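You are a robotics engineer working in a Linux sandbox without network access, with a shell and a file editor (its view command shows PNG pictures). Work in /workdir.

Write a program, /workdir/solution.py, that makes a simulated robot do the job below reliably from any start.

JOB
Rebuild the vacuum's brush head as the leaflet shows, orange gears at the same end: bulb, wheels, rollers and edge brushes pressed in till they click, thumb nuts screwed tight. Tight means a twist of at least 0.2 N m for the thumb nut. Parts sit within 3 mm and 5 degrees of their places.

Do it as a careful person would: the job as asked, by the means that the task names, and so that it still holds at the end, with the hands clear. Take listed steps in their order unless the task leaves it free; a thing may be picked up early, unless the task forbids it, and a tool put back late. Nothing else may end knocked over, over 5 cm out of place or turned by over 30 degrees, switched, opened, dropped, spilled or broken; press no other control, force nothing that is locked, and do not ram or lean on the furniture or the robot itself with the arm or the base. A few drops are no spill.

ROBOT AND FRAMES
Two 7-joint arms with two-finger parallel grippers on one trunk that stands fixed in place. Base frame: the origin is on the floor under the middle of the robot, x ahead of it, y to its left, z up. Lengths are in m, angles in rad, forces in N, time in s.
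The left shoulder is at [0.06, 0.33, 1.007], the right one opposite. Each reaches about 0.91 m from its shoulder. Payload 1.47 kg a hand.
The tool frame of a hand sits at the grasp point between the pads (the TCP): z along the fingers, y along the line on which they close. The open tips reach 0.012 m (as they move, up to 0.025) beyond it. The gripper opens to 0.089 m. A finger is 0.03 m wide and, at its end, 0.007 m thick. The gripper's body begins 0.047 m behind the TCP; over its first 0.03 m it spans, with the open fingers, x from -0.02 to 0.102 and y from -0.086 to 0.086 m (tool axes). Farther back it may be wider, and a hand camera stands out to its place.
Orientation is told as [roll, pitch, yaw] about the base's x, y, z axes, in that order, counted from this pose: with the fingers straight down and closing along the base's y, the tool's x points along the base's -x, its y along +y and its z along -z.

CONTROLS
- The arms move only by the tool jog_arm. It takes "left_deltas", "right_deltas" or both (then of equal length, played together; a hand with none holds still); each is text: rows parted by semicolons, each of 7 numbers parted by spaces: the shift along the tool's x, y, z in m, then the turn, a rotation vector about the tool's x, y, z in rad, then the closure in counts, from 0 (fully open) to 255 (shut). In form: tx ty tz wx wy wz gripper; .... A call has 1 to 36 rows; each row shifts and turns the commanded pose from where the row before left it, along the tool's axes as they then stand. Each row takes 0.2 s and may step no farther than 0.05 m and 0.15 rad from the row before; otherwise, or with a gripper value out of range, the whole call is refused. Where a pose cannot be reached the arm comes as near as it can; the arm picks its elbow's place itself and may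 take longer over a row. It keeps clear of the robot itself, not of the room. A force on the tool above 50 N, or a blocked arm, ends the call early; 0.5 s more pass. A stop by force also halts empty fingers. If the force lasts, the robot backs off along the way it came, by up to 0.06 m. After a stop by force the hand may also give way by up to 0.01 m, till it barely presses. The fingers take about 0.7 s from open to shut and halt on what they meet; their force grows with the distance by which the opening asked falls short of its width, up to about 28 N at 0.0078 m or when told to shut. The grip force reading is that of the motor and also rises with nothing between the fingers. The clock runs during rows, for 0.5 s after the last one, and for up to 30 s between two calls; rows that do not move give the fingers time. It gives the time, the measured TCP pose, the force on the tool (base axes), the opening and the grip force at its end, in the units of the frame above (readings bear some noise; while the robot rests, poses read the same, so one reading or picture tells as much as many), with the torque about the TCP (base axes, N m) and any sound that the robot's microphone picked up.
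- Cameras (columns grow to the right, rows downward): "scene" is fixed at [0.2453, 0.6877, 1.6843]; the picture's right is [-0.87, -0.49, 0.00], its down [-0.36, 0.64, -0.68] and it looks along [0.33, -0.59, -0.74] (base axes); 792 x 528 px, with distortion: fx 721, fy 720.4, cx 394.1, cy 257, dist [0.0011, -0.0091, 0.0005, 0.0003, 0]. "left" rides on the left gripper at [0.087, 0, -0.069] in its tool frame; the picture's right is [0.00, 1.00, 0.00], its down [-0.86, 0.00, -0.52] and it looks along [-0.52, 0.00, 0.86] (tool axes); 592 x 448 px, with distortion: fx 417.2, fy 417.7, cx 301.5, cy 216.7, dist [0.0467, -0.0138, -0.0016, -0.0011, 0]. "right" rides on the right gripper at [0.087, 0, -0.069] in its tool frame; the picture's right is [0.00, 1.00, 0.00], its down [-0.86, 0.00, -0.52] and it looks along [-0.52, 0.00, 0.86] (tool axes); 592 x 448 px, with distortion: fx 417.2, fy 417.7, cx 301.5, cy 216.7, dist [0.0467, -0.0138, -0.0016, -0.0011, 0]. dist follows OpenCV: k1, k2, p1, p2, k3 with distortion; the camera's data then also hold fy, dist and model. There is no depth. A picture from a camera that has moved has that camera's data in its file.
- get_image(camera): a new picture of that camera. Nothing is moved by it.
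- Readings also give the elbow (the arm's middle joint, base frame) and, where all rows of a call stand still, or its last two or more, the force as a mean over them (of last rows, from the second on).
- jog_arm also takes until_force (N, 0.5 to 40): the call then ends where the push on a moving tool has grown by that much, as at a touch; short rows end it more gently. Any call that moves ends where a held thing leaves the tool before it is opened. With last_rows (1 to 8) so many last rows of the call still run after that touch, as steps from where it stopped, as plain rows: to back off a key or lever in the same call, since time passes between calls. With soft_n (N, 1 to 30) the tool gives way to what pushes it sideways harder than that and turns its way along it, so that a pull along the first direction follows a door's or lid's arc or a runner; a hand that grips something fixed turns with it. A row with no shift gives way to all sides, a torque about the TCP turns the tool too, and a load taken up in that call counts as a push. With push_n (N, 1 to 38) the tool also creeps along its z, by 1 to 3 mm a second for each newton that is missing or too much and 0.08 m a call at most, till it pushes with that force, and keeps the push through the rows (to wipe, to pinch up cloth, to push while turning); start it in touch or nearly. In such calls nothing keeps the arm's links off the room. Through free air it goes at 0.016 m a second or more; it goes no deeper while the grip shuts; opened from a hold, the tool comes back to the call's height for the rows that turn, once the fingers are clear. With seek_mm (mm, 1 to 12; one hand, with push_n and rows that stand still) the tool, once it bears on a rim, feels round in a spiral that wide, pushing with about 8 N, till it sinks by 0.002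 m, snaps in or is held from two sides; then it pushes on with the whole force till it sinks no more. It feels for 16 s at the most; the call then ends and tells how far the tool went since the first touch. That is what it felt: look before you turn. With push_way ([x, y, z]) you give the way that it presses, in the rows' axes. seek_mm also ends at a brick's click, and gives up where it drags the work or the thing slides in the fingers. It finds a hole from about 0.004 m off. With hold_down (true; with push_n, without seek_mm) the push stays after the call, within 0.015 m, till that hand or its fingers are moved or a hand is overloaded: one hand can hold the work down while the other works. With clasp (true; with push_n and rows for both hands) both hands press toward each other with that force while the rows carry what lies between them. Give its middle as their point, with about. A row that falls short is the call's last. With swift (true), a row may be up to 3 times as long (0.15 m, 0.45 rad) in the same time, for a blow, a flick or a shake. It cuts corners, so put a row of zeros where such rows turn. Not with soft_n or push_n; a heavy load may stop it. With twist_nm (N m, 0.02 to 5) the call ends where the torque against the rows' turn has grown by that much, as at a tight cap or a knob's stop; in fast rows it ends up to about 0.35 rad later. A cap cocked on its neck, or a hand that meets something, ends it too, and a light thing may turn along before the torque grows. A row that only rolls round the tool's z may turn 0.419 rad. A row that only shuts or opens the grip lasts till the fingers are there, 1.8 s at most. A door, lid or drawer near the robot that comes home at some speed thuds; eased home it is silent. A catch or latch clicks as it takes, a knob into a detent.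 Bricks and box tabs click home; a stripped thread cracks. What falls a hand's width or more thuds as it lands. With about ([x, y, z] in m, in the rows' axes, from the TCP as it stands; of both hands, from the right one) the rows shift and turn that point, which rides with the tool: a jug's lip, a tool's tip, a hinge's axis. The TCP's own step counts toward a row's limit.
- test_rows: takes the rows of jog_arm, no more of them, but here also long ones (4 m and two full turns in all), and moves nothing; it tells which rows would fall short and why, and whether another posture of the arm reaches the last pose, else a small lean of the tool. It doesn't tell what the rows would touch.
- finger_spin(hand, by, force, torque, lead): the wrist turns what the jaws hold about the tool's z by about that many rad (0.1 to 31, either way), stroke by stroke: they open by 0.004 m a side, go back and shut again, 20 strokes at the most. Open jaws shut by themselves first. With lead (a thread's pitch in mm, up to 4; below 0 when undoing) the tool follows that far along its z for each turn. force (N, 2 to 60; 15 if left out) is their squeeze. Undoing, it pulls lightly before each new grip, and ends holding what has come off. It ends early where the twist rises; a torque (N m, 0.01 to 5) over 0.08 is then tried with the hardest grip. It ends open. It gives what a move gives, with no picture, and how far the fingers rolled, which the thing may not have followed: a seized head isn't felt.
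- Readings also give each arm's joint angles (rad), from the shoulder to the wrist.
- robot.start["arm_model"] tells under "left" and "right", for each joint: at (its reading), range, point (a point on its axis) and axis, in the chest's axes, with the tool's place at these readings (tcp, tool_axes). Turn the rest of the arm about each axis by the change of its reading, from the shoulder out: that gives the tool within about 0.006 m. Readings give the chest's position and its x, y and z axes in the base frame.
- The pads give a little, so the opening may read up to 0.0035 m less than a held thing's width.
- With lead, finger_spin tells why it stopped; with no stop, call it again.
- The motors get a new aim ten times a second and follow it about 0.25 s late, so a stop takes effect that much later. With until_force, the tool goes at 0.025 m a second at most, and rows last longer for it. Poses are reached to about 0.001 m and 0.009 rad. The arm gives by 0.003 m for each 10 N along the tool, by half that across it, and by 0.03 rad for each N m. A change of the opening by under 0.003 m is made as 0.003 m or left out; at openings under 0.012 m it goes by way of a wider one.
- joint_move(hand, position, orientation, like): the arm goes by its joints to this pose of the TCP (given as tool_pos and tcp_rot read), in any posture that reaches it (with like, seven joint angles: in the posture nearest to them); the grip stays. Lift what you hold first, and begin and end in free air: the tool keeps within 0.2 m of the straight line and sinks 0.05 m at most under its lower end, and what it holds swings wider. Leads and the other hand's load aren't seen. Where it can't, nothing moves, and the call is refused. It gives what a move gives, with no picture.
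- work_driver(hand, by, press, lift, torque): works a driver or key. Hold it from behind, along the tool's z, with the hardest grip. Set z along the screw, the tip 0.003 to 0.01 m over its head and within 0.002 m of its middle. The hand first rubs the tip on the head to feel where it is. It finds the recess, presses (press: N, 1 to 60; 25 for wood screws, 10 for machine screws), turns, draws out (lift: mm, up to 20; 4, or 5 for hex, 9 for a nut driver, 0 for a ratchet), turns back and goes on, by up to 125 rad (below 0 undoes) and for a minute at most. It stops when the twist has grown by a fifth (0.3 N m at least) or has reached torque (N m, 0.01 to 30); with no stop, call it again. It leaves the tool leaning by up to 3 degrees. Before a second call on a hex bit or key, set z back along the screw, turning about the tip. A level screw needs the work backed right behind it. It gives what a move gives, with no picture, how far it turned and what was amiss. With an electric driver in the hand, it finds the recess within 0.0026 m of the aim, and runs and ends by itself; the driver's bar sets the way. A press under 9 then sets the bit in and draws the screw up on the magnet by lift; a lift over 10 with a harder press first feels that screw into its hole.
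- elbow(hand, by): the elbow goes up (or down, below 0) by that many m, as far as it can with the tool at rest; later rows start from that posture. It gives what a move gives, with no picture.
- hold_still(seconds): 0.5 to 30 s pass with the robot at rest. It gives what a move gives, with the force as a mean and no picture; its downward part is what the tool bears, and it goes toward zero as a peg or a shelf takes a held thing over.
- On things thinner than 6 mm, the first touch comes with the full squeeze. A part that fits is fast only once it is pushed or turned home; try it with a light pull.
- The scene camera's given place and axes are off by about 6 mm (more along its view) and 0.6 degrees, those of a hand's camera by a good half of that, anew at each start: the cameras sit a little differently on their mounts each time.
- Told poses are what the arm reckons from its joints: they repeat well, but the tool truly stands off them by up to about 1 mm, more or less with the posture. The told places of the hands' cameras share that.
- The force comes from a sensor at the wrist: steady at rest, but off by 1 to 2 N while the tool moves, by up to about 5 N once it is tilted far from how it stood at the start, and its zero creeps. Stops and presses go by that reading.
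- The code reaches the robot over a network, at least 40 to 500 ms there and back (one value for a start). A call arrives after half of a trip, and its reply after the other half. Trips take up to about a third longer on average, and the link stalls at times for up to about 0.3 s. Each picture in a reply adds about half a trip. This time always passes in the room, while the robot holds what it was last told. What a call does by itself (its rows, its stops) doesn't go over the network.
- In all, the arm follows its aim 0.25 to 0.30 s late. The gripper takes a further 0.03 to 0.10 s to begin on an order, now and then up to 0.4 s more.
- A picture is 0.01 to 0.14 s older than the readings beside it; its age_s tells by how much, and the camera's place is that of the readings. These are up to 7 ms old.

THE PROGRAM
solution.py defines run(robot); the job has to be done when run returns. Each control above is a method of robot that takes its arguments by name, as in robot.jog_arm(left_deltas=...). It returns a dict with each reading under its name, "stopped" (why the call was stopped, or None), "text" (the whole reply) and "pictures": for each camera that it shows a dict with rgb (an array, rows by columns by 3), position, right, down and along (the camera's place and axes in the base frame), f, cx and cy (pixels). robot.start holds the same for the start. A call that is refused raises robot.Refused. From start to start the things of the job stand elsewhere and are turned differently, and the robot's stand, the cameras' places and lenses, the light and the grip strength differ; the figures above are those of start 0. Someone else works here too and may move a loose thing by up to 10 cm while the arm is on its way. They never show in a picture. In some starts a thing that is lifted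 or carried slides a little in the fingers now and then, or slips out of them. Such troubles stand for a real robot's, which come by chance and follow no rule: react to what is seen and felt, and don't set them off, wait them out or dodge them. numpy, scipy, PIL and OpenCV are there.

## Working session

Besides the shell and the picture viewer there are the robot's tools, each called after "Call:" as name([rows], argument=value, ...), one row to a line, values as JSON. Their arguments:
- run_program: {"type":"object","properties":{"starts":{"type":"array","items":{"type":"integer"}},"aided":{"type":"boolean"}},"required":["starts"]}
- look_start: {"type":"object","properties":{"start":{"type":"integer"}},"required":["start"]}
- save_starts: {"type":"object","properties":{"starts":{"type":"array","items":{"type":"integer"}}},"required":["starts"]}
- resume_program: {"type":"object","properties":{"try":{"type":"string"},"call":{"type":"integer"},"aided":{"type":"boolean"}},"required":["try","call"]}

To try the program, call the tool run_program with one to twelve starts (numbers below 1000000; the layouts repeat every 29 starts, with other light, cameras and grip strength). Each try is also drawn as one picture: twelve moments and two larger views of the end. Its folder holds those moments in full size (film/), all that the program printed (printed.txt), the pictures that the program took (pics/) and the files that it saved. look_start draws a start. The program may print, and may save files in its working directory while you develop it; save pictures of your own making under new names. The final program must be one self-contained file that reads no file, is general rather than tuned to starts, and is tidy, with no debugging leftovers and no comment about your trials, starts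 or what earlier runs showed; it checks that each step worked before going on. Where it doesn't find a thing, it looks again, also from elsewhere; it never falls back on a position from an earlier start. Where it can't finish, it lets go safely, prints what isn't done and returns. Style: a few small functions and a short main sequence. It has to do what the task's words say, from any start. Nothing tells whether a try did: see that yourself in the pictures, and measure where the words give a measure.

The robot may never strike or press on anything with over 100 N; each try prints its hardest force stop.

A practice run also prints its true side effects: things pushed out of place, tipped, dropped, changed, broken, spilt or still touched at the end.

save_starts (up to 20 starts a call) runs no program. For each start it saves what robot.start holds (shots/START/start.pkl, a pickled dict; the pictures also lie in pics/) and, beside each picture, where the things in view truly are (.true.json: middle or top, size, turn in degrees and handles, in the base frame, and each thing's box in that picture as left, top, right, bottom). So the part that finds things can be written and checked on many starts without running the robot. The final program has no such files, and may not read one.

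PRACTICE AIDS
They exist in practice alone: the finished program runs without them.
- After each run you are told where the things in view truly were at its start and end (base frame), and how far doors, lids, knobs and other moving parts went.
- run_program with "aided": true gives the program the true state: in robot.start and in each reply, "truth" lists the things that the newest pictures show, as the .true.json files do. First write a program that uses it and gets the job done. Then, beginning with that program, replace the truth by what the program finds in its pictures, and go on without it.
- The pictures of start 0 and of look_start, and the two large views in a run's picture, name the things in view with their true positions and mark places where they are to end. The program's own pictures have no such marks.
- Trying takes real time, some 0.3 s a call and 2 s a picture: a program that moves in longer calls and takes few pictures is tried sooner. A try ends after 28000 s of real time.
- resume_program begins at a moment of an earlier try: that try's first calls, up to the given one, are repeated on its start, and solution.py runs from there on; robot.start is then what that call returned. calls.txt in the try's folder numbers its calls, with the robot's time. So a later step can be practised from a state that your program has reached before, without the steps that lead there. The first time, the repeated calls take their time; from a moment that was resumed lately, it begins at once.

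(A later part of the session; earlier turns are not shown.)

```bash
cd /workdir; cat src/e_bench* src/f_drag*
```

```text
# ---------------------------------------------------------------- finding things

def levelled(pose):
    """A pose set flat on the table."""
    return shift(*pose[:2, 3], TABLE) @ turn(z=yaw_of(pose))


def ground_of(frame):
    """The shell, tray or loose thing that a frame rides on."""
    while frame.base.base is not None:
        frame = frame.base
    return frame


def viewpoint(target, distance, yaw, lean=(0, 0)):
    """The hand pose from which the camera has the target in the free part of its picture."""
    pose = hand_pose([0, 0, 0], yaw, lean)
    return shift(*target - carry(pose @ MOUNT, unit(np.array([0, -0.1, 1])) * distance)) @ pose


def attitudes(part, step):
    """The ways, about a step apart, in which a part may lean or lie, save those in which it would stand tall."""
    alike, kept = part.alike[:, :3, :3], []
    for roll, pitch in itertools.product(np.arange(0, 2 * np.pi, step), np.linspace(-np.pi / 2, np.pi / 2, 2 * int(np.pi / 2 / step) + 3)):
        pose = turn(y=pitch) @ turn(x=roll)
        up = pose[2, :3]
        if np.ptp(part.shape.skin @ up) < 0.095 and all((alike @ up @ other[2, :3]).max() < np.cos(0.7 * step) for other in kept):
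            kept.append(pose)
    return kept


class Bench:
    """The arms, and what is known of the things on the table."""

    def __init__(self, robot):
        self.arms = Arm(robot, "left"), Arm(robot, "right")
        self.table = Frame(local=shift(z=TABLE))
        self.shell = Thing("shell", SHELL, self.table)
        self.trays = Thing("drive tray", DRIVE_TRAY, self.table), Thing("sole tray", SOLE_TRAY, self.table)
        self.parts = parts_in_order(self.shell, *self.trays)
        self.plate = next(part for part in self.parts if part.name == "sole plate")
        self.known, self.edge = [], None

    def fixtures(self, thing):
        """A thing with the parts that are held fast on it."""
        fast = [part for part in self.parts if not part.loose and thing in (part.base, part.base.base) and part is not thing]
        return [thing] + [each for part in fast for each in self.fixtures(part)]

    def others(self, thing):
        return [other for other in self.known if not other.rides_on(thing)]

    def free_arms(self):
        return [arm for arm in self.arms if not any(part.base is arm for part in self.parts)]

    def take_turn(self, arm):
        """Get the other arm out of the way of this one."""
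        for other in self.arms:
            if other is not arm:
                other.park()

    def floor_at(self, part):
        """What a loose part would lie on where it is, and how far above that one's origin."""
        floors = [(tray, 0.0123 if part is self.plate else 0.004) for tray in self.trays] + [(self.shell, 0.0042), (self.plate, 0.003)]
        return [(self.table, 0), *[(base, height) for base, height in floors if base is not part and base in self.known
                                   and (np.abs(inv(base.pose) @ part.pose)[:2, 3] < base.shape.high[:2]).all()]][-1]

    def bed(self, thing, eye):
        """Move a loose part along the line of sight from that pose, till it lies on what is under it."""
        for _ in range(3 * thing.loose):
            base, height = self.floor_at(thing)
            sight = (thing.pose - eye)[:3, 3]
            over = carry(inv(base.pose) @ thing.pose, thing.shape.skin)[:, 2].min() - height
            thing.put(shift(*sight * -over / sight[2]) @ thing.pose, base)

    def vacant(self, points):
        """Which of the points lie outside all known parts."""
        free = np.ones(len(points), bool)
        for part in set(self.parts) & set(self.known):
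            local = carry(inv(part.pose), points)
            near = part.shape.near(local, 0.003)
            free[near] &= part.shape.distance(local[near]) > 0.003
        return free

    def has_room(self, thing):
        """Whether a part, where it is thought to be, stays out of the other parts."""
        parts = [other for other in self.others(thing) if other in self.parts and not thing.rides_on(other)]
        return thing not in self.parts or (gap(thing.shape, thing.pose, parts, -0.004) > -0.004 and all(
            other.shape.distance(carry(inv(other.pose), [thing.pose[:3, 3]])) > 0.003 for other in parts))

    def match(self, view, thing, starts, span, sweep):
        """Put a thing where it best fits a picture, near one of these poses; tell the support."""
        shown, results = self.fixtures(thing), [(0, thing.pose, thing.base)]
        scene, cell = list({*self.known, *shown}), np.clip(min(span, thing.shape.radius) / 25, 0.0015, 0.006)
        for start in starts:
            thing.put(start, thing.base)
            self.bed(thing, raised(start, 1))
            count = 3 if span < 0.03 else 5 if cell > 0.003 else 12
            for pose in [thing.pose] * (span < 0.03) + glide(view, thing, shown, span, sweep, cell, count):
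                thing.put(pose, thing.base)
                self.bed(thing, view.camera)
                if span > 0.03 and self.has_room(thing):
                    thing.put(glide(view, thing, shown, 1.4 * cell, min(sweep, 0.06), 0.0015, 1)[0], thing.base)
                if self.has_room(thing):
                    fit([view], shown, scene, {thing: (3, 3, 0.4, 0.5, 0.5, 2) if thing in self.parts else (3, 3, 1, 0.15, 0.15, 2)})
                    results.append((support(view, shown, scene), thing.pose, thing.base))
        score, pose, base = best(results)
        thing.put(pose, base)
        return score

    def sees(self, view, thing, starts, span, sweep, least):
        """Whether a thing is matched with that much support; if not, its pose stays as it was."""
        before = thing.pose, thing.base
        if self.match(view, thing, starts, span, sweep) > least:
            thing.put(min((thing.pose @ same for same in thing.turns), key=lambda pose: apart(pose, before[0])[1]), thing.base)
            return True
        thing.put(*before)
        return False

    def spot(self, view, thing, point, span):
        """Search a picture round a point for a thing, lying or standing in any turn."""
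        rests = [shift(*point[:2], TABLE) @ rest for rest in thing.rests]
        return self.sees(view, thing, rests, span, 0 if thing.name == "thumb nut" else np.pi, thing.sure)

    def overview(self, arm, y):
        self.take_turn(arm)
        arm.travel(hand_pose([0.62, y, TABLE + 0.43], np.pi, (0, -0.58)), opening=0.089)
        return arm.look()

    def find(self, thing, views=()):
        """Search the whole table for a thing: in the given overviews, then in new ones."""
        last = thing.pose[1, 3]
        stands = sorted([(arm, arm.sign * y) for arm in self.free_arms() for y in (0.05, 0.25, 0.45)], key=lambda stand: abs(stand[1] - last))
        for view in itertools.chain(views, (self.overview(*stand) for stand in stands)):
            if self.spot(view, thing, (0.68, view.camera[1, 3]), 0.25):
                self.known = [other for other in self.known if other not in self.fixtures(thing)] + self.fixtures(thing)
                return
        raise Trouble(f"the {thing.name} is nowhere to be seen")

    def follow(self, view, thing):
        """Correct the pose of the shell or a tray from a picture that should show it; tell whether it did."""
        return (self.sees(view, thing, [levelled(thing.pose)], 0.012, 0.06, 0.8 * thing.sure)
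                or self.spot(view, thing, thing.pose[:2, 3], 0.13))

    def confirm(self, view, part, strict):
        """Whether a picture shows a part about where it is thought to be; if so, its pose is corrected."""
        start, results = part.pose, []
        for pose in [start] + glide(view, part, [part], 0.012, 0.03, 0.0015, 3):
            part.put(pose, part.base)
            fit([view], [part], self.known, {part: (2, 2, 0.4, 0.5, 0.5, 2)})
            results.append((support(view, [part], self.known, strict) - 25 * apart(part.pose, start)[0], part.pose))
        score, pose = best(results)
        part.put(pose if score > 0.27 else start, part.base)
        return score > 0.27

    def locate(self, view, part):
        """Correct a resting part's pose from a picture that should show it."""
        ground, before = ground_of(part), part.pose
        if ground is not part:
            self.follow(view, ground)
        if self.spot(view, part, part.pose[:2, 3], 0.015) if part.loose else self.confirm(view, part, strict=False):
            return
        if ground is not part:
            self.find(ground)
        if apart(part.pose, before)[0] < 0.01:
            self.lose(part)
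            raise Trouble(f"the {part.name} is not where it was")

    def lose(self, part):
        part.put(part.pose, self.table)
        part.loose = False
        self.known.remove(part)

    def check_hold(self, view, part):
        """See whether a held part has slid down in the fingers, and allow for that."""
        start, results = part.pose, []
        for sink in np.arange(-0.004, 0.0125, 0.002):
            part.put(raised(start, -sink), part.base)
            fit([view], [part], self.known, {part: (0.5, 0.5, 2, 0.5, 2, 0.5)})
            results.append((support(view, [part], self.known, strict=False), (part.pose - start)[2, 3]))
        score, rise = max(results)
        part.put(raised(start, rise * (abs(rise) > 0.0035 and score > 0.08)), part.base)

    def try_pose(self, views, part, pose):
        """Fit a lost part to some views, beginning at that pose; gives the support and the fitted pose."""
        scene = self.known + [part]
        part.put(pose, self.table)
        for _ in range(2):
            fit(views, [part], scene, {part: (3, 3, 3, 6, 6, 6)})
        floor, height = self.floor_at(part)
        sunk = floor.pose[2, 3] + height - part.points[:, 2].min()
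        score = np.mean(np.sort([support(view, [part], scene) for view in views])[-2:])
        return score * (sunk < 0.005) * self.has_room(part), raised(part.pose, sunk * (sunk > -0.002))

    def rummage(self, views, part, point, span):
        """Search some views round a point for a part that may lie anyhow; gives the best support and pose."""
        cell = np.clip(part.shape.radius / 9, 0.003, 0.012)
        step, results = 2 * cell / part.shape.radius, [(0, shift(*point))]
        for view in views:
            view.blot_out(self.known)
        poses = [pose for attitude in attitudes(part, step) for pose in swept(shift(*point) @ attitude, np.pi, step)[1:]]
        for pose in search(views, part, [part], poses, (span, span, min(span, 0.036)), cell, 16, self.vacant):
            for scale in 0.5 ** np.arange(1 + (cell > 0.005)):
                near = [nudge(pose, 0.4 * scale * step * np.r_[0, 0, 0, way]) for way in itertools.product((0, -1, 1), repeat=3)]
                pose, = search(views, part, [part], near, [1.3 * scale * cell] * 3, scale * cell / 2, 1)
            results.append(self.try_pose(views, part, pose))
        pose = best(results)[1]
        return best(results + [self.try_pose(views, part, pose @ at(x, yaw=yaw)) for x in (-11, -6, 0, 6, 11) for yaw in (0, 180)])

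    def hunt(self, part):
        """Search for a lost part: first round where it was, then all over the table; at last a poorer likeness will do."""
        last = part.pose[:2, 3].clip([self.edge + 0.06, -0.55], [0.78, 0.55])
        grid = itertools.product((self.edge + 0.09, 0.78), np.linspace(-0.55, 0.55, 6))
        points = [(*point, TABLE + 0.038) for point in sorted([last, *grid], key=lambda point: np.linalg.norm(point - last))]

        @functools.cache
        def look(point, distance, span):
            views = list(self.circle(self.arms[int(point[1] < 0)], point, distance))
            return self.rummage(views, part, point, span) if views else (0, None)

        for least, point in itertools.product((0.36, 0.24), points):
            score, pose = look(point, 0.3, 0.12)
            if score > 0.8 * least:
                score, pose = look(tuple(pose[:3, 3]), 0.16 + part.shape.radius, 0.012)
                if score > least:
                    part.put(max(pose @ part.alike, key=lambda pose: pose[2, 2] - abs(pose[2, 1])), self.table)
                    part.put(part.pose, self.floor_at(part)[0])
                    return self.known.append(part)
        raise Trouble(f"the {part.name} is nowhere to be seen")

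    def front_edge(self, view):
        """Where the table ends towards the robot: the first sharp, straight change of tone in front of the trays."""
        x, y, _ = view.camera[:3, 3]
        xs = np.arange(min(tray.pose[0, 3] for tray in self.trays) - 0.17, x - 0.25, -0.002)
        strips = [view.pixels([(x, y + aside, TABLE) for aside in np.linspace(-0.15, 0.15, 31)]) for x in xs]
        tones = sample(view.tones, np.array(strips))
        change = np.median(np.linalg.norm(tones[3:] - tones[:-3], axis=2), axis=1)
        return xs[(change > 0.6 * change.max()).argmax() + 2]

    def survey(self):
        """Find everything, and learn how the cameras sit."""
        for arm in self.arms:
            arm.settle(arm.home)
        left, right = [[self.overview(arm, arm.sign * y) for y in (0.33, 0.05)] for arm in self.arms]
        self.find(self.shell, [left[1], right[1]])
        for arm in self.arms[::-1]:
            if not self.calibrate(arm):
                self.find(self.shell)
                self.calibrate(arm)
        self.find(self.trays[0], left + right)
        self.find(self.trays[1], right + left)
        for part in self.parts:
            if part.loose:
                self.find(part, right)
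        self.edge = np.mean([self.front_edge(view) for view in (left[1], right[1])])

    def circle(self, arm, point, distance, swings=(0, -1.3, 1.3), leans=(0, 0, 0)):
        """Views of a point from several sides: the hand is turned by each swing, and leant outward at least that much."""
        self.take_turn(arm)
        bearing = arm.bearing(shift(*point))
        for swing, least in zip(swings, leans):
            poses = [viewpoint(point, distance, bearing + np.pi + swing, lean * np.array([np.sin(bearing), -np.cos(bearing)]))
                     for lean in np.arange(least, 1, 0.1)]
            for pose in itertools.islice(filter(arm.reaches, poses), 1):
                arm.travel(pose, opening=0.089)
                yield arm.look()

    def calibrate(self, arm):
        """Learn how the camera sits on the hand, from looks at the shell with the hand turned and leant."""
        shell = self.shell
        views = list(self.circle(arm, carry(shell.pose, [0, 0, 0.02]), 0.25, (-1.7, -0.85, 0, 0.85, 1.7), (0, 0.4, 0, 0.4, 0)))

        def matched(view):
            return self.match(view, shell, [levelled(shell.pose)], 0.018, 0.06)

        def merit(mount):
            arm.mount.local = mount
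            return matched(views[1]) + matched(views[3])

        arm.mount.local = max((MOUNT @ at(z=out) for out in range(-12, 13, 4)), key=merit)
        for _ in range(2):
            places = [shell.pose[:3, 3] for view in views if matched(view) is not None]
            errors = np.vstack([np.c_[np.eye(3), view.tool[:3, :3]] for view in views] + [np.eye(6)[2]])
            place, offset = np.linalg.lstsq(errors, np.r_[np.concatenate(places), TABLE], rcond=None)[0].reshape(2, 3)
            arm.mount.local = shift(*-offset) @ arm.mount.local
            shell.put(levelled(shift(*place) @ turn(z=yaw_of(shell.pose))), self.table)
            fit(views, [shell], self.known, {shell: (5, 5, 1, 0.1, 0.1, 3), arm.mount: (5, 5, 5, 1, 1, 1)}, (5, 4, 3, 2.5, 2, 2, 2))
        return min(support(view, [shell], self.known) for view in views) > 0.47

    def clearance(self, pose, opening, things):
        """How near a hand in that pose comes to the table or to these things."""
        shape = hand_shape(round(opening / MM))
        height = carry(pose, shape.skin)[:, 2].min() - TABLE
        return height if height < 0 else min(gap(shape, pose, things), height)


# ---------------------------------------------------------------- sliding the shell and the trays within reach

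FACING = -np.pi / 2          # the yaw at which the shell and the trays are worked on


def hold_of(grip, flip=0, tilt=0):
    """The hand's pose in the frame of the part that it grips."""
    closing = (at(yaw=90), turn(), turn(x=np.pi / 2))[grip.axis] @ at(yaw=flip)
    return at(*grip.spot) @ closing @ turn(y=np.radians(tilt)) @ shift(z=grip.tips * MM + tip_reach(grip.width * MM)) @ DOWN


def handles(bench, thing):
    """Grasps on a thing's walls, in its own frame."""
    x, y = np.array([0.1385, 0.0935] if thing is bench.shell else thing.shape.high[:2] - 0.0015)
    tips = 0.03 if thing is bench.shell else 0.0055
    spots = [(s * x, along * y, 90) for s in (-1, 1) for along in (-0.72, -0.3, 0.2, 0.6)]
    spots += [(along * x, s * y, 0) for s in (-1, 1) for along in (-0.7, -0.35, 0, 0.35, 0.7)]
    grasps = [shift(x, y, tips + tip_reach(0)) @ at(yaw=yaw + flip) @ DOWN for x, y, yaw in spots for flip in (0, 180)]
    if bench.plate.base is thing is bench.shell:
        return [bench.plate.local @ hold_of(bench.plate.grips[0], flip) for flip in (0, 180)]
    return [grasp for grasp in grasps if thing.shape.distance(carry(grasp, [[0, 0, tip_reach(0) - 0.001]])) < 0]


def route(start, *goals):
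    """Poses on the table in short steps from start through the goals."""
    poses = [start]
    for goal in goals:
        last = poses[-1]
        way, angle = (goal - last)[:3, 3], wrap(yaw_of(goal) - yaw_of(last))
        count = int(max(np.linalg.norm(way) / 0.03, abs(angle) / 0.25)) + 1
        poses += [nudge(last, np.r_[way, 0, 0, angle] * k / count) for k in range(1, count + 1)]
    return poses


def best_pull(bench, thing, poses):
    """The arm and handle that take a thing farthest along these poses, and how many of them."""
    pulls = []
    for handle in handles(bench, thing):
        room = bench.clearance(thing.pose @ handle, 0.018, [other for other in bench.known if other is not thing])
        if room > 0.001 and bench.clearance(raised(thing.pose @ handle, 0.003), 0.018, [thing]) > 0.003:
            for arm in bench.free_arms():
                count = len(list(itertools.takewhile(lambda pose: arm.reaches(pose @ handle), poses)))
                if count > 1 and arm.reaches(raised(poses[0] @ handle, 0.11), raised(poses[count - 1] @ handle, 0.11)):
                    lever = abs(np.cross(poses[0][:3, :3] @ handle[:3, 3], unit((poses[count - 1] - poses[0])[:3, 3]))[2])
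                    effort = lever + np.linalg.norm((poses[0] @ handle)[:3, 3] - arm.shoulder) + 0.02 * abs(arm.posture(poses[0] @ handle)[6])
                    pulls.append((count - effort, arm, handle, count))
    if not pulls:
        raise Trouble(f"no hand can get hold of the {thing.name}")
    return best(pulls)[1:]


def slide(bench, thing, goal, via=None):
    """Slide the shell or a tray over the table to a pose, holding it by a wall, in as many pulls as it takes."""
    for _ in range(7):
        distance, angle = apart(thing.pose, goal)
        if distance < 0.012 and angle < 0.09:
            return
        start = levelled(thing.pose)
        poses = route(start, *([via(start)] if via else []), goal)
        arm, handle, count = best_pull(bench, thing, poses)
        bench.take_turn(arm)
        arm.travel(raised(start @ handle, 0.11), opening=0.06)
        if not bench.follow(arm.look(), thing):
            bench.find(thing)
        elif apart(thing.pose, start)[0] < 0.025:
            grasp = levelled(thing.pose) @ handle
            arm.move(raised(grasp, 0.06), raised(grasp, 0.035), opening=0.018)
            if arm.move(grasp, until_force=5):
                arm.move(opening=0)
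                arm.move(*[pose @ handle for pose in poses[1:count]], pace=0.016)
                thing.put(arm.pose @ inv(handle), bench.table)
                arm.move(opening=0.018)
            arm.travel(raised(arm.aim, 0.11))
            arm.move(opening=0.06)
            if not bench.follow(arm.look(), thing):
                bench.find(thing)
    raise Trouble(f"the {thing.name} would not slide into place")


def facing(x, y):
    return shift(x, y, TABLE) @ turn(z=FACING)


def bring_trays(bench):
    """Slide the trays within reach, and apart to make room for the shell."""
    (drive, sole), plate = bench.trays, bench.plate
    slide(bench, drive, facing(0.63, max(drive.pose[1, 3], 0.365)))
    slide(bench, sole, facing(min(sole.pose[0, 3], 0.735 - plate.local[1, 3] * (plate.base is sole)), min(sole.pose[1, 3], -0.385)))


def bring_shell(bench, inset, y):
    """Slide the shell to the table's front."""
    goal = facing(bench.edge + inset, y)

    def room_to_turn(start):
        if apart(start, goal)[1] < 0.5:
            return start
        return shift(min(start[0, 3], bench.edge + 0.14), np.clip(start[1, 3], -0.04, 0.04), TABLE) @ turn(z=yaw_of(start))

    slide(bench, bench.shell, goal, room_to_turn)
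```

```bash
cd /workdir; cat src/g_parts*; cat dev/tr.py dev/logwrap.py dev/e1.py dev/ex12.py dev/ex11.py dev/ex10.py
```

```text
# ---------------------------------------------------------------- planning a part's move

LOOK = 0.075                 # how far over a grasp or a seat the hand stops to look

SEAT_TILTS = 0, 10, -10, 20, -20, 30, 40, -30, -40
ANY_TILT = sorted(range(-180, 180, 10), key=abs)

# grasp is the hand's pose in the part's frame, placed the part's in the site's; the openings are to take it and to let it go.
Plan = namedtuple("Plan", "arm grip grasp source site placed openings")
Body = namedtuple("Body", "shape pose")


def in_air(site):
    return site.pose[2, 3] > HOVER


def hands_at(part, site, hold):
    """For each turn that leaves a part the same, how awkward a hold is at a site, and the hand's pose; the handiest first."""
    hands = [(site.pose @ same @ hold, same) for same in part.alike]
    return sorted([(1.2 * np.linalg.norm(lean_of(hand)) + 2 * abs(hand[2, 1]), hand, same) for hand, same in hands
                   if hand[2, 2] < (0.1 if in_air(site) else -0.4)], key=lambda option: option[0])


def best_stance(bench, arm, part, site, hold, width, obstacles=()):
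    """The best way for a hand to hold a part at a site: its merit, the part's turn and the opening."""
    stances, outward = [], (site.pose - ground_of(site).pose)[:3, 3] * [1, 1, 0]
    bodies = [Body(part.shape, site.pose), *obstacles, *bench.others(part)]
    for awkward, hand, same in hands_at(part, site, hold):
        if stances and best(stances)[0] > 0.3 - awkward:
            break
        for margin in 0.008, 0.004, 0.0025:
            room = bench.clearance(raised(hand, 0.002), width + 2 * margin, bodies)
            if room > 0.001:
                angles = arm.posture(hand)
                if angles is None or not arm.reaches(raised(hand, max(LOOK, HOVER - hand[2, 3]))):
                    break
                cramp = 200 * (0.004 - min(room, margin, 0.004)) - 10 * margin
                strain = 0.05 * abs(angles[6]) + max(0.9 - angles[3], 0) + 3 * max(0.6 - abs(angles[5]), 0)
                stances.append((-awkward - cramp - strain - 1.5 * outward @ hand[:3, 0], same, width + 2 * margin))
                if room > 0.0039:
                    break
    return best(stances)


def holds_between(part, source, site, grips, tilts):
    """The different holds that might serve at both ends of a move, each with the most merit that it can have; the best first."""
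    seen, holds = np.zeros((0, 4, 4)), []
    for grip, tilt, flip in itertools.product(grips, tilts, (0, 180)):
        hold = hold_of(grip, flip, tilt)
        if not (np.abs(seen - hold) < 0.001).all((1, 2)).any():
            seen, ends = np.r_[seen, part.alike @ hold], [hands_at(part, end, hold) for end in (source, site)]
            if all(ends):
                holds.append((-0.3 * (part.grips + [grip]).index(grip) - ends[0][0][0] - ends[1][0][0], grip, hold))
    return sorted(holds, key=lambda hold: -hold[0])


def plan_move(bench, part, source, sites, grips, tilts, arms, obstacles=()):
    """The best way to take a part from a source to one of the sites, if there is any."""
    chosen = -np.inf, None
    for (most, grip, hold), arm in itertools.product(holds_between(part, source, sites[0], grips, tilts) if sites else [], arms):
        if chosen[0] > most + 0.1:
            break
        take = best_stance(bench, arm, part, source, hold, grip.width * MM, obstacles)
        for site in sites if take else []:
            give = best_stance(bench, arm, part, site, hold, grip.width * MM)
            if give:
                merit = take[0] + give[0] - 0.3 * (part.grips + [grip]).index(grip)
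                plan = Plan(arm, grip, take[1] @ hold, source, site, give[1] @ inv(take[1]), (take[2], give[2]))
                if merit > chosen[0] and (not in_air(site) or relay(bench, part, plan)):
                    chosen = merit + 0.5 * (site is not part.seat), plan
    return chosen[1]


def spare_sites(bench, part, attitudes):
    """Free places on the table or a tray, a few for each arm, where a part may be set down in these attitudes."""
    clutter = KDTree(np.vstack([other.points[:, :2] for other in bench.others(part)]))
    ys = [tray.pose[1, 3] for tray in bench.trays]
    grid = np.array(list(itertools.product(np.arange(bench.edge + 0.045, 0.75, 0.01), np.arange(min(ys) - 0.1, max(ys) + 0.1, 0.01))))
    spots, sites = [], []
    for arm in bench.arms:
        far = np.linalg.norm(grid - arm.shoulder[:2], axis=1)
        merits = np.minimum(clutter.query(grid)[0], 0.06) - 0.05 * far - (far > 0.685)
        for spot in grid[np.argsort(-merits)[:(merits > -0.015).sum()]]:
            probe = Frame(local=shift(*spot, TABLE))
            if bench.floor_at(probe)[0] not in (bench.shell, bench.plate) and all(np.linalg.norm(spot - other) > 0.08 for other, *_ in spots):
                spots.append((spot, *bench.floor_at(probe)))
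                if len(spots) % 2 == 0:
                    break
    for (spot, floor, height), attitude in itertools.product(spots, attitudes):
        pose = shift(*spot, floor.pose[2, 3] + height - carry(attitude, part.shape.skin)[:, 2].min()) @ attitude
        if clutter.query(carry(pose, part.shape.skin)[:, :2])[0].min() > 0.008:
            sites.append(Frame(floor, inv(floor.pose) @ pose, loose=True))
    return sites


def relay(bench, part, first):
    """How the other hand takes a part that the first one holds out to it, and brings it to its seat."""
    source = Frame(bench.table, first.site.local @ first.placed)
    giver = Body(hand_shape(round(first.grip.width) + 4), source.pose @ first.grasp)
    takers = [arm for arm in bench.arms if arm is not first.arm]
    return plan_move(bench, part, source, [part.seat], part.grips[:1], SEAT_TILTS[:5], takers, [giver])


def next_move(bench, part):
    """Take a part to its seat; or else upright to a free place or to the other hand; or else to a free place as it lies."""
    source, yaws = Frame(part.base, part.local, part.loose), [at(yaw=yaw) for yaw in range(0, 360, 45)]
    lying = turn(z=np.pi - np.arctan2(*part.pose[1::-1, 2])) @ shift(*-part.pose[:3, 3]) @ part.pose
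    meetings = [Frame(bench.table, shift(bench.edge + 0.08, 0, 0.2) @ yaw) for yaw in yaws]

    def to(sites):
        return plan_move(bench, part, source, sites, part.odd_grips, ANY_TILT, bench.arms)

    plan = (plan_move(bench, part, source, [part.seat], part.grips, SEAT_TILTS, bench.arms)
            or to(spare_sites(bench, part, [yaw @ stand for yaw in yaws for stand in part.stands]) if part.stands else meetings)
            or to(spare_sites(bench, part, [yaw @ lying for yaw in (yaws[0], yaws[1], yaws[-1])])))
    if not plan:
        raise Trouble(f"no hand can take the {part.name} to its place")
    return plan


# ---------------------------------------------------------------- picking and placing

def approach(bench, part):
    """Plan a part's move and bring the hand over it, till a picture from there shows it where it was expected."""
    for _ in range(5):
        plan, expected = next_move(bench, part), part.pose
        over = raised(expected @ plan.grasp, LOOK)
        bench.take_turn(plan.arm)
        plan.arm.travel(over, opening=0.06)
        bench.locate(plan.arm.look(), part)
        if (apart(part.pose, expected) < [0.006, 0.15]).all() and apart(plan.arm.pose, over)[0] < 0.01:
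            return plan
    raise Trouble(f"the {part.name} is never where it was last seen")


def pick(part, plan):
    arm, grasp, ideal = plan.arm, part.pose @ plan.grasp, inv(plan.grasp)
    arm.move(raised(grasp, 0.035), opening=plan.openings[0])
    if not arm.move(grasp, until_force=5) and apart(arm.pose, grasp)[0] > 0.003:
        raise Trouble(f"the fingers met something on their way to the {part.name}")
    arm.move(opening=0)
    if not arm.holds(plan.grip.width * MM):
        raise Trouble(f"the fingers did not get hold of the {part.name}")
    part.base, part.local = arm, shift(*(inv(arm.pose) @ part.pose - ideal)[:3, 3] * [1, 0, 1]) @ ideal
    arm.rise(0.025, pace=0.006)


def held_pose(part, plan, lift=0):
    """Where the hand has to be for the part in it to be that far over its site."""
    return raised(plan.site.pose @ plan.placed @ inv(part.local), lift)


def height_of(part, plan):
    return (part.pose - plan.site.pose)[2, 3]


def line_up(bench, part, plan):
    """Bring a held part just over its site, by sight."""
    arm, ground = plan.arm, ground_of(plan.site)
    for _ in range(4):
        over = held_pose(part, plan, LOOK)
        if not arm.reaches(over):
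            raise Trouble(f"the place for the {part.name} is out of reach")
        bench.take_turn(arm)
        arm.travel(over)
        if not arm.holds(plan.grip.width * MM):
            raise Trouble(f"the {part.name} slipped out of the fingers")
        if not bench.follow(arm.look(), ground):
            bench.find(ground)
        elif apart(over, held_pose(part, plan, LOOK))[0] < 0.015:
            break
    entry = next(lift for lift in np.arange(0, 1, 0.002) if gap(part.shape, raised(plan.site.pose, lift), bench.others(part)) > 0.003)
    arm.move(held_pose(part, plan, entry + 0.004))
    fit([arm.look()], bench.fixtures(ground), bench.known, {ground: (1, 1, 0.3, 0.1, 0.1, 0.4)})
    arm.move(held_pose(part, plan, entry))


def lower(part, plan):
    """Lower a held part straight down till it bears; tell how far over its site it stays."""
    plan.arm.move(raised(plan.arm.aim, -height_of(part, plan) - 0.005), pace=0.002, until_force=4)
    return height_of(part, plan)


def rub(part, plan, reach):
    """Rub a held part lightly round on what it bears on, so that it drops into an opening nearby."""
    start, swing = plan.arm.pose, 0.7 * reach / max(part.shape.radius, 0.05)
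    plan.arm.push(4, *[nudge(start, size * np.array([reach * np.cos(0.8 * k), reach * np.sin(0.8 * k), 0, 0, 0, swing * np.sin(0.5 * k)]))
                       for k, size in enumerate(np.r_[np.linspace(0.4, 1, 23), 0])])
    plan.arm.ease()


def insert(bench, part, plan):
    """Get a held part down into its seat."""
    arm, clicks = plan.arm, plan.arm.clicks
    bottom = 0.0095 if part.name == "thumb nut" else 0
    line_up(bench, part, plan)
    for reach, tolerance in (0, 0.003), (0.002, 0.003), (0.003, 0.003), (0.004, 0.0045 if part.clicks else 0.003):
        if reach:
            rub(part, plan, reach)
        if lower(part, plan) < bottom + tolerance or arm.clicks > clicks:
            return
    raise Trouble(f"the {part.name} would not go into its seat")


def let_go(part, plan):
    part.put(plan.site.pose @ plan.placed, plan.site.base)
    part.loose = plan.site is not part.seat
    plan.arm.move(opening=plan.openings[1])
    plan.arm.rise(0.026, pace=0.005)


def set_down(bench, part, plan):
    line_up(bench, part, plan)
    lower(part, plan)
    let_go(part, plan)


# ---------------------------------------------------------------- making parts fast

def press(part, plan):
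    """Press on a part with the shut fingers, harder and harder, till it clicks."""
    arm, clicks = plan.arm, plan.arm.clicks
    over = raised(part.pose @ plan.grasp, 0.026)
    arm.move(over, opening=0)
    arm.move(raised(over, -0.03), pace=0.003, until_force=4)
    for newtons in 15, 24, 32, 38, 42, 45, 47, 48, 48:
        if newtons <= 38:
            arm.push(newtons, shift(*(over - arm.pose)[:2, 3], 0) @ arm.pose, soft_n=1)
        else:
            arm.rise(min(np.linalg.norm(arm.read("wrist_force")) - newtons, 0) / 1800, pace=0.001)
        if arm.clicks > clicks:
            break
    arm.ease()
    arm.move(raised(over, 0.01), pace=0.01)


def screw(arm):
    """Run a nut down its stud; tell whether it came tight, and only after several turns."""
    rolled = 0
    for _ in range(5):
        arm.note(arm.robot.finger_spin(hand=arm.side, by=31, force=25, torque=0.3, lead=1.0))
        arm.aim, rolled = arm.pose, rolled + arm.reply.get("fingers rolled", 0)
        if arm.reply["stopped"]:
            break
    return "torque asked" in (arm.reply["stopped"] or "") and rolled > 20


def inspect(bench, part, plan, tolerance):
    """Make sure that a part is seen within that distance of its seat, from one side or another."""
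    for view in bench.circle(plan.arm, plan.site.pose[:3, 3], 0.18 + part.shape.radius):
        if not bench.follow(view, bench.shell):
            bench.find(bench.shell)
        elif bench.confirm(view, part, strict=True) and apart(part.pose, plan.site.pose)[0] < tolerance:
            return part.put(plan.site.pose @ plan.placed, plan.site.base)
    raise Trouble(f"the {part.name} does not sit in its seat")


def fasten(bench, part, plan):
    """Put a held part into its seat, press or screw it home, and check that it stays there."""
    arm, clicks = plan.arm, plan.arm.clicks
    insert(bench, part, plan)
    tight = part.name != "thumb nut" or screw(arm)
    let_go(part, plan)
    for _ in range(3 * part.clicks):
        if arm.clicks == clicks:
            inspect(bench, part, plan, 0.006)
            press(part, plan)
    inspect(bench, part, plan, 0.003)
    if not tight or part.clicks and arm.clicks == clicks:
        print(f"Not sure: the {part.name} sits in its seat, but gave no sign of being fast.")


# ---------------------------------------------------------------- the job

def arrange(bench, part):
    """Slide the trays and the shell to where one arm reaches both this part and its seat."""
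    bring_trays(bench)
    if part in bench.parts[:bench.parts.index(bench.plate)]:
        bring_shell(bench, 0.095, 0.06)
    else:
        bring_shell(bench, 0.083, -0.07)


def regroup(bench, part, plan):
    """After a mishap, note whether the part is still held, and lift the hands clear."""
    if part.base in bench.arms and not part.base.holds(plan.grip.width * MM):
        part.put(part.pose, bench.table)
        part.loose = True
    for arm in bench.arms:
        if arm.closure == 255 and part.base is not arm:
            arm.move(opening=min(arm.read("gripper_width") + 0.008, 0.089))
        if arm.pose[2, 3] < HOVER - 0.01:
            arm.rise(0.03, pace=0.006)
            arm.rise(max(HOVER - arm.pose[2, 3], 0))


def install(bench, part):
    """Take a part to its seat and make it fast; after a mishap, go on from where things then are."""
    plan = None
    for _ in range(8):
        try:
            arrange(bench, part)
            if part.base not in bench.arms:
                plan = approach(bench, part)
                pick(part, plan)
            if plan.site is part.seat:
                return fasten(bench, part, plan)
            set_down(bench, part, plan)
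        except Trouble as trouble:
            print(f"Mishap: {trouble}.")
            regroup(bench, part, plan)
    if part.base in bench.arms:
        set_down(bench, part, plan._replace(site=plan.source, placed=np.eye(4), openings=plan.openings[::-1]))
    raise Trouble(f"the {part.name} could not be fitted")


def put_trays_back(bench, places):
    """Slide the shell to the middle between the trays' own places, and the trays onto those."""
    inner_edges = [carry(place, tray.shape.skin)[:, 1] for tray, place in zip(bench.trays, places)]
    bring_shell(bench, 0.13, (inner_edges[0].min() + inner_edges[1].max()) / 2)
    for tray, place in zip(bench.trays, places):
        slide(bench, tray, place)


def run(robot):
    bench = Bench(robot)
    todo = [f"fit the {part.name}" for part in bench.parts] + ["put the trays back"]
    try:
        bench.survey()
        places = [levelled(tray.pose) for tray in bench.trays]
        for part in bench.parts:
            install(bench, part)
            todo.pop(0)
        put_trays_back(bench, places)
        print("The brush head is rebuilt.")
    except (Trouble, robot.Refused) as trouble:
        print(f"Stopped: {trouble}. Not done: {', '.join(todo)}.")
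    for arm in bench.arms:
        arm.rise(max(HOVER + 0.05 - arm.pose[2, 3], 0))


# ---- development only: tracing and checkpoints
def _wrap(cls, name, fmt):
    f = getattr(cls, name) if cls else globals()[name]
    def g(*a, **k):
        r = f(*a, **k); trace('    ' + name, fmt(r, *a, **k)); return r
    setattr(cls, name, g) if cls else globals().__setitem__(name, g)
def _show(P):
    s = steps(P); return np.round(np.r_[s[:3] * 1e3, np.degrees(s[3:])], 1).tolist()
def _true(p):
    T = [t for t in _TRUTH[0] or [] if p.name.split()[-1] in t['name'] and 'tray' not in t['name']]
    if not T: return ''
    t = min(T, key=lambda t: np.linalg.norm(t['centre'] - p.pose[:3, 3]))
    return 'true %s yaw %s tilt %s' % (np.round((t['centre'] - p.pose[:3, 3]) * 1e3, 1).tolist(), t['yaw'], t['tilt'])
_TRUTH = [None]
_wrap(Bench, 'match', lambda r, s, v, t, st, sp, sw: '%s span %.3f -> %.2f %s' % (t.name, sp, r, _show(inv(t.seat.pose) @ t.pose) + ['SEAT'] if hasattr(t, 'seat') and t.base is t.seat.base and not t.loose else _show(t.local)) if sp != 0.018 else '.')
_wrap(Bench, 'calibrate', lambda r, s, a: (r, _show(inv(MOUNT) @ a.mount.local), _show(s.shell.local)))
_wrap(None, 'inspect', lambda r, b, p, pl, tol: '%s %s' % (p.name, _true(p)))
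_wrap(Bench, 'confirm', lambda r, s, v, p, strict: '%s %s %.2f seat %.1f' % (p.name, r, support(v, [p], s.known, strict), 1e3 * apart(p.pose, p.seat.pose)[0]))
_wrap(Bench, 'locate', lambda r, s, v, p: '%s local %s %s' % (p.name, _show(p.local), _true(p)))
_wrap(None, 'next_move', lambda r, b, p: '=== %s %s %s grasp %s open %s %s' % (p.name, r.arm.side, tuple(r.grip), _show(r.grasp @ DOWN), np.round(r.openings, 3), '' if r.site is p.seat else 'SPARE %s' % _show(r.site.local)))
def _frames(b): return [b.table, b.shell, *b.trays, *b.parts, *b.arms, *[a.mount for a in b.arms], *[p.seat for p in b.parts]]
def save(b, tag=''):
    F = _frames(b); ix = lambda f: None if f is None else [i for i, g in enumerate(F) if g is f][0]
    r = b.arms[0].robot
    st = dict(frames=[(ix(f.base), f.local, getattr(f, 'loose', None)) for f in F], known=[ix(f) for f in b.known],
              arms=[(a.aim, a.closure) for a in b.arms], start={k: v for k, v in _START[0].items() if k != 'pictures'},
              extra={k: v for k, v in b.__dict__.items() if k in ('edge', 'origins')})
    _pk.dump(st, open('state%d.pkl' % r._n, 'wb')); trace('--- state', r._n, tag)
_START = [None]
def load(robot, path):
    st = _pk.load(open(path, 'rb')); now = robot.start; robot.start = _START[0] = st['start']; b = Bench(robot); F = _frames(b)
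    for f, (base, local, loose) in zip(F[:-len(b.parts)], st['frames']):
        f.base, f.local = None if base is None else F[base], local
        if loose is not None: f.loose = loose
    b.known = [F[i] for i in st['known']]; b.__dict__.update(st['extra']); robot._n = int(path.split('state')[-1][:-4])
    for a, (aim, cl) in zip(b.arms, st['arms']):
        a.aim, a.closure = aim, cl
        if a.side + '_tool_pos' in now: a.note(now)
        else: a.local = aim
    return b
_look = Arm.look
def _look2(s):
    v = _look(s)
    for p in _BENCH[0].parts:
        if p.base is s: trace('    held %s %s' % (p.name, _true(p)))
    return v
Arm.look = _look2
_wrap(None, 'lower', lambda r, p, pl: '%s HIGH %.1f' % (p.name, r * 1e3))
_wrap(None, 'rub', lambda r, p, pl, reach: '%s %.3f RUBBED %.1f' % (p.name, reach, height_of(p, pl) * 1e3))
_install = install
def install(b, part):
    save(b, part.name)
    try: _install(b, part)
    except Exception as e:
        import traceback; print('DEV FAIL', part.name, repr(e)); trace(traceback.format_exc())
        if not isinstance(e, Trouble) or part is b.plate: raise
_ptb = put_trays_back
def put_trays_back(b, places):
    b.origins = places; save(b, 'trays'); _ptb(b, places)
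_wrap(None, 'slide', lambda r, b, t, *a: '%s %s' % (t.name, _show(t.local)))
_BENCH = [None]
_binit = Bench.__init__
def _binit2(s, r): _binit(s, r); _BENCH[0] = s
Bench.__init__ = _binit2
_sf = []
def snap(n):
    b = _BENCH[0]; F = _frames(b); ix = lambda f: None if f is None else [i for i, g in enumerate(F) if g is f][0]
    if not _sf: _sf.append(open('snaps.pkl', 'wb'))
    _pk.dump((n, dict(frames=[(ix(f.base), f.local, getattr(f, 'loose', None)) for f in F], known=[ix(f) for f in b.known], extra=dict(edge=b.edge))), _sf[0]); _sf[0].flush()


# ---- development only: log every call
import pickle as _pk, time as _tm, builtins as _bi
_tf = []
def trace(*a):
    if not _tf: _tf.append(open('trace.txt', 'w'))
    _bi.print(*a, file=_tf[0], flush=True)
def print(*a):
    trace(*a); _bi.print(*a)
class _Log:
    def __init__(s, r):
        s._r = r; s.start = r.start; s.Refused = r.Refused; s._n = 0; s._f = open('log.pkl', 'wb'); s._t = _tm.time()
        _pk.dump(('start', {}, s._pack(r.start)), s._f)
    def _pack(s, r):
        r = dict(r); P = {}
        for k, p in (r.get('pictures') or {}).items():
            P[k] = {**p, 'rgb': cv2.imencode('.png', p['rgb'])[1]}
        r['pictures'] = P
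        return r
    def __getattr__(s, name):
        def call(**k):
            if s.__dict__.get('_last') == 'get_image': snap(s._n)
            s._last = name; r = getattr(s._r, name)(**k); s._n += 1
            _pk.dump((name, k, s._pack(r)), s._f); s._f.flush()
            h = k.get('hand') or k.get('camera') or ('left' if 'left_deltas' in k else 'right')
            if name == 'get_image': _TRUTH[0] = r.get('truth'); trace('  #%d pic %s  real %.0f' % (s._n, h, _tm.time() - s._t)); return r
            ex = [(a, b) for a, b in r.items() if not a.startswith(('left_', 'right_', 'chest', 'text', 'truth', 'stopped', 'pictures', 'arm_model')) and a != 't' and 'allow' not in a]
            g = lambda n: r.get(h + '_' + n)
            if g('tool_pos') is None: trace('  #%d %s' % (s._n, name), r.get('text')); return r
            trace('  #%d t%.0f %s %s' % (s._n, r['t'], name[:5], h[0].upper()), {a: b for a, b in k.items() if 'deltas' not in a and a not in ('hand', 'position', 'orientation', 'like', 'push_way')} or '',
                  np.round(np.array(g('tool_pos')) * 1e3 - [0, 0, 750], 1).tolist(), np.round(np.degrees(g('tcp_rot')), 1).tolist(), 'F', g('wrist_force'), 'T', g('ft_torque'), 'w%.1f' % (g('gripper_width') * 1e3), 'f%.0f' % g('finger_force'),
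                  'q3 %.2f' % g('joint angles')[2] if abs(g('joint angles')[2]) > 0.4 else '', (r['stopped'] or '').replace('the force on the tool changed by as much as was asked','FORCE').replace('stopped in ','')[:70], ex or '')
            return r
        return call
_run = run
def run(robot):
    _START[0] = robot.start; _run(_Log(robot))
def tru(r, name):
    return [(np.round(np.array(t['centre']) * 1e3 - [0, 0, 750], 1).tolist(), t['yaw'], t['tilt']) for t in r.get('truth') or [] if name in t['name']]
def resumed(robot, path):
    b = load(robot, path)
    for a in b.arms:
        a.note(robot._r.start); a.aim = a.pose
        w = a.read('gripper_width'); a.closure = 255 if a.read('finger_force') > 10 else round(255 * np.clip(1 - w / 0.089, 0, 1))
    return b
# drop data: let go of each part somewhere on its way, and look at where it lands
_inst2 = install
_RIGHT = []
def install(b, part):
    k = b.parts.index(part)
    if not _RIGHT: _RIGHT.append(b.shell.pose[1, 3] < -0.03); _RIGHT.append(np.random.default_rng(int(abs(b.shell.pose[0, 3]) * 1e6)))
    right, rng = _RIGHT
    if right and k == 10: return _inst2(b, part)
    if (k > 10) != right and k != 10: return
    save(b, part.name)
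    try:
        arrange(b, part)
        for _ in range(3):
            plan = approach(b, part); pick(part, plan)
            if plan.site is part.seat: break
            set_down(b, part, plan)
        arm = plan.arm; over = held_pose(part, plan, LOOK); up = [raised(p, max(HOVER - p[2, 3], 0)) for p in (arm.pose, over)]
        path = arm.between(*up, 0.01); f = min(rng.uniform(0.0, 1.15), 0.999)
        arm.move(up[0], path[int(f * len(path))])
        arm.move(opening=plan.grip.width * MM + 0.012)
        rel = part.pose; part.put(rel, b.table); part.loose = True; b.known.remove(part)
        trace('DROP', k, part.name, '%.2f' % f, _show(rel)); save(b, 'dropped')
        point = np.r_[rel[:2, 3], TABLE]
        for v in b.circle(arm, point, 0.34, (0,), (0.4,)): pass
        T = [t for t in _TRUTH[0] if part.name.split()[-1] in t['name'] and 'tray' not in t['name']]
        if T:
            t = min(T, key=lambda t: np.linalg.norm(t['centre'] - point)); trace('LANDED', t)
            if np.linalg.norm(t['centre'] - point) < 0.14: point = np.array(t['centre'])
        for v in b.circle(arm, point, 0.19 + part.shape.radius):
            for g in b.shell, *b.trays:
                if np.linalg.norm(g.pose[:3, 3] - point) < 0.2: b.sees(v, g, [levelled(g.pose)], 0.012, 0.06, 0.3)
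    except Trouble as e:
        print('DEV FAIL', part.name, e); regroup(b, part, None if part.base not in b.arms else plan)
def put_trays_back(b, places):
    for arm, y in (b.arms[0], 0.33), (b.arms[0], 0.05), (b.arms[1], -0.3): b.overview(arm, y)
_inst2 = install
def install(b, part):
    if part.name != 'thumb nut': _inst2(b, part)
_pio = parts_in_order
_inst2 = install
def install(b, part):
    if b.parts.index(part) >= 10 and part.name != 'thumb nut': _inst2(b, part)
```

```bash
cd /workdir; cp -r src /tmp/src_ctx8a; cat dev/ed.py; cat /tmp/p1.py; cat /tmp/h4.py; cat dev/off.py; grep -ln finger_spin dev/*.py runs/*/calls.txt 2>/dev/null; ls runs
```

```text
def sub(p,*pairs):
    s=open(p).read()
    for a,b in pairs:
        assert s.count(a)==1,(p,a,s.count(a)); s=s.replace(a,b)
    open(p,'w').write(s)
def between(p,a,b,new):
    s=open(p).read();i=s.index(a);j=s.index(b,i+1) if b else len(s);open(p,'w').write(s[:i]+new+s[j:])
# planner on the hunted drops, following each plan to the seat
exec(open('/workdir/dev/off.py').read())
D=pickle.load(open('/workdir/dev/drops.pkl','rb'));o={}
for r in '121','137': o.update(pickle.load(open(f'/tmp/h1_{r}.pkl','rb')))
def lean(P): return round(np.degrees(np.linalg.norm(lean_of(P))))
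def tell(b,part,p):
    kind='SEAT' if p.site is part.seat else 'AIR' if in_air(p.site) else ('STAND' if p.site.pose[2,2]>.9 else 'LAY')+str(np.round(p.site.pose[:2,3],2))
    return '%s %s %s%s lean %d>%d open %d'%(kind,p.arm.side[0],'XYZ'[p.grip.axis],p.grip[1:],lean(p.source.pose@p.grasp),lean(p.site.pose@p.placed@p.grasp),p.openings[0]*1e3-p.grip.width)
def chain(b,part):
    out=[]
    for _ in range(4):
        t0=time.time()
        try: p=next_move(b,part)
        except Trouble: out.append('NONE %.0fs'%(time.time()-t0));break
        out.append(tell(b,part,p)+' %.0fs'%(time.time()-t0))
        if in_air(p.site): out.append(tell(b,part,relay(b,part,p)));break
        if p.site is part.seat: break
        pose=p.site.pose@p.placed
        if p.site.pose[2,2]>.9: pose=shift(*pose[:3,3])@turn(*-lean_of(p.site.pose@DOWN))@shift(*-pose[:3,3])@pose
        part.put(max((pose@s for s in part.alike),key=lambda q:q[2,2]-abs(q[2,1])),p.site.base)
    return ' | '.join(out)
if __name__=='__main__':
  for i in ([int(x) for x in sys.argv[2:]] or range(int(sys.argv[1]),38,2)):
    if o[i][0]<0.25 or i in (0,20): continue
    d=D[i];b,v=snap_at(d['run'],d['pics'][-1]);part=b.parts[d['k']];part.loose=False
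    for q in b.parts[:d['k']]:
        if q not in b.known: b.known.append(q)
        q.put(q.seat.pose,q.seat.base);q.loose=False
    part.put(max((o[i][1]@s for s in part.alike),key=lambda q:q[2,2]-abs(q[2,1])),b.table);part.put(part.pose,b.floor_at(part)[0])
    hit=gap(part.shape,part.pose,b.parts[:d["k"]])<-0.001
    if hit: b.known=[q for q in b.known if q not in b.parts or gap(part.shape,part.pose,[q])>-0.001]
    print(i,part.name,getattr(part.base,'name','table'),'edge %.2f'%b.edge,'(overlap)'*int(hit),chain(b,part),flush=True)
exec(open('/workdir/dev/off.py').read())
D=pickle.load(open('/workdir/dev/drops.pkl','rb'));out={}
only=[int(x) for x in sys.argv[3:]]
for run in sys.argv[1:3]:
    placed={}
    for i,d in enumerate(D):
        if not d['run'].endswith(run): continue
        b,v=snap_at(d['run'],d['pics'][-1]);C=_RUNS[d['run']][0];M={a.side:a.mount for a in b.arms}
        V=[view_at(C,n,M) for n in d['pics'][1:]];part=b.parts[d['k']];t0=time.time()
        for k,p in placed.items(): b.parts[k].put(p,b.table);b.parts[k].loose=False;b.known.append(b.parts[k])
        point=carry(V[0].camera,unit(np.array([0,-.1,1]))*(0.19+part.shape.radius));point[2]=TABLE+0.038;part.loose=False
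        s,pose=b.rummage(V,part,point,0.1);part.put(pose,b.table)
        T=[t for v in V for t in v.truth if part.name.split()[-1] in t['name'] and 'tray' not in t['name']]
        e=min([np.linalg.norm(t['centre']-part.pose[:3,3]) for t in T],default=9)*1e3
        print(i,part.name,'%.2f'%s,'err %.0f'%e,round(time.time()-t0),flush=True)
        if s>0.3: placed[d['k']]=part.pose
        u=V[0].pixels([part.pose[:3,3]])[0];sc=min(0.055/(part.shape.radius+0.012),2)*1.05
        im=cv2.getRectSubPix(overlay(V[0],[part],b.known+[part],sc),(240,220),tuple(map(float,u*sc)));cv2.putText(im,'%d %.2f'%(i,s),(2,14),0,0.5,(0,255,255),1)
        out[i]=(s,part.pose,im)
pickle.dump(out,open('/tmp/h1_%s.pkl'%sys.argv[1],'wb'))
# offline helpers: exec this
import sys,glob,time,json
sys.path.insert(0,'/workdir/dev')
from lg import *
for _f in sorted(glob.glob('/workdir/src/*.py')): exec(compile(open(_f).read(),_f,'exec'))
np.set_printoptions(precision=2,suppress=True,linewidth=200)
def tool_of(r,h): return shift(*r[h+'_tool_pos'])@turn(*Rotation.from_euler('xyz',r[h+'_tcp_rot']).as_rotvec())@DOWN
def view_at(C,n,mounts=None):
    h=C[n][1]['camera'];r=[c[2] for c in C[:n] if h+'_tool_pos' in c[2]][-1];p=unpack(C[n][2])['pictures'][h]
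    v=View(p,mounts[h] if mounts else Frame(local=MOUNT),tool_of(r,h),r[h+'_gripper_width']);v.rgb=p['rgb'];v.truth=C[n][2].get('truth');return v
def overlay(v,shown,scene=None,sc=1.5,label=''):
    im=nice(v.rgb,sc,label)
    for _,t,pts,n in traces([v],shown,scene or shown):
        for u in (v.pixels(carry(t.pose,pts))+0.5)*sc-0.5: cv2.circle(im,(int(u[0]*16),int(u[1]*16)),8,(255,0,255),-1,cv2.LINE_AA,4)
    return im
def show(P): s=steps(P);return np.r_[s[:3]*1e3,np.degrees(s[3:])]
import pickle
def bench_at(run,n):
    st=pickle.load(open(f'/workdir/runs/{run}/state{n}.pkl','rb'))
    class R: start=st['start']
    b=Bench(R());F=[b.table, b.shell, *b.trays, *b.parts, *b.arms, *[a.mount for a in b.arms]]
    seats=[p.seat for p in b.parts]
    for f,(base,local,loose) in zip(F,st['frames']):
        f.base,f.local=None if base is None else F[base],local
        if loose is not None: f.loose=loose
    b.known=[F[i] for i in st['known']];b.__dict__.update(st['extra']);return b
def states(run): return sorted(int(f.split('state')[-1][:-4]) for f in glob.glob(f'/workdir/runs/{run}/state*.pkl'))
_RUNS={}
def snap_at(run,n,b=None):
    """bench as believed after picture n, and that view"""
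    if run not in _RUNS: _RUNS[run]=calls(f'/workdir/runs/{run}/log.pkl'),dict(calls(f'/workdir/runs/{run}/snaps.pkl'))
    C,S=_RUNS[run];st=S[n];off=0
    if 'arm_model' in C[0][2] and C[0][2]['t']==0: start=C[0][2]
    else: start=pickle.load(open('/workdir/runs/017_start3/state33.pkl','rb'))['start'];off=min(S)-[c[0] for c in C].index('get_image')
    class R: pass
    R.start=start
    b=b or Bench(R());F=[b.table, b.shell, *b.trays, *b.parts, *b.arms, *[a.mount for a in b.arms]]
    for f,(base,local,loose) in zip(F,st['frames']):
        f.base,f.local=None if base is None else F[base],local
        if loose is not None: f.loose=loose
    b.known=[F[i] for i in st['known']];b.__dict__.update(st['extra'])
    return b,view_at(C,n-off,{a.side:a.mount for a in b.arms})
runs/013_start0/calls.txt
runs/013_start1/calls.txt
runs/013_start2/calls.txt
runs/013_start4/calls.txt
002_start1
004_start0
005_start0
006_start0
007_start1
007_start10
007_start2
007_start3
007_start4
007_start5
007_start6
007_start7
008_start0
008_start10
008_start3
008_start5
009_start0
010_start0
010_start3
011_start3
012_start3
013_start0
013_start1
013_start2
013_start4
014_start0
015_start0
016_start0
017_start0
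017_start1
017_start10
017_start3
018_start101
018_start102
018_start103
018_start104
019_start121
019_start124
019_start127
019_start137
```

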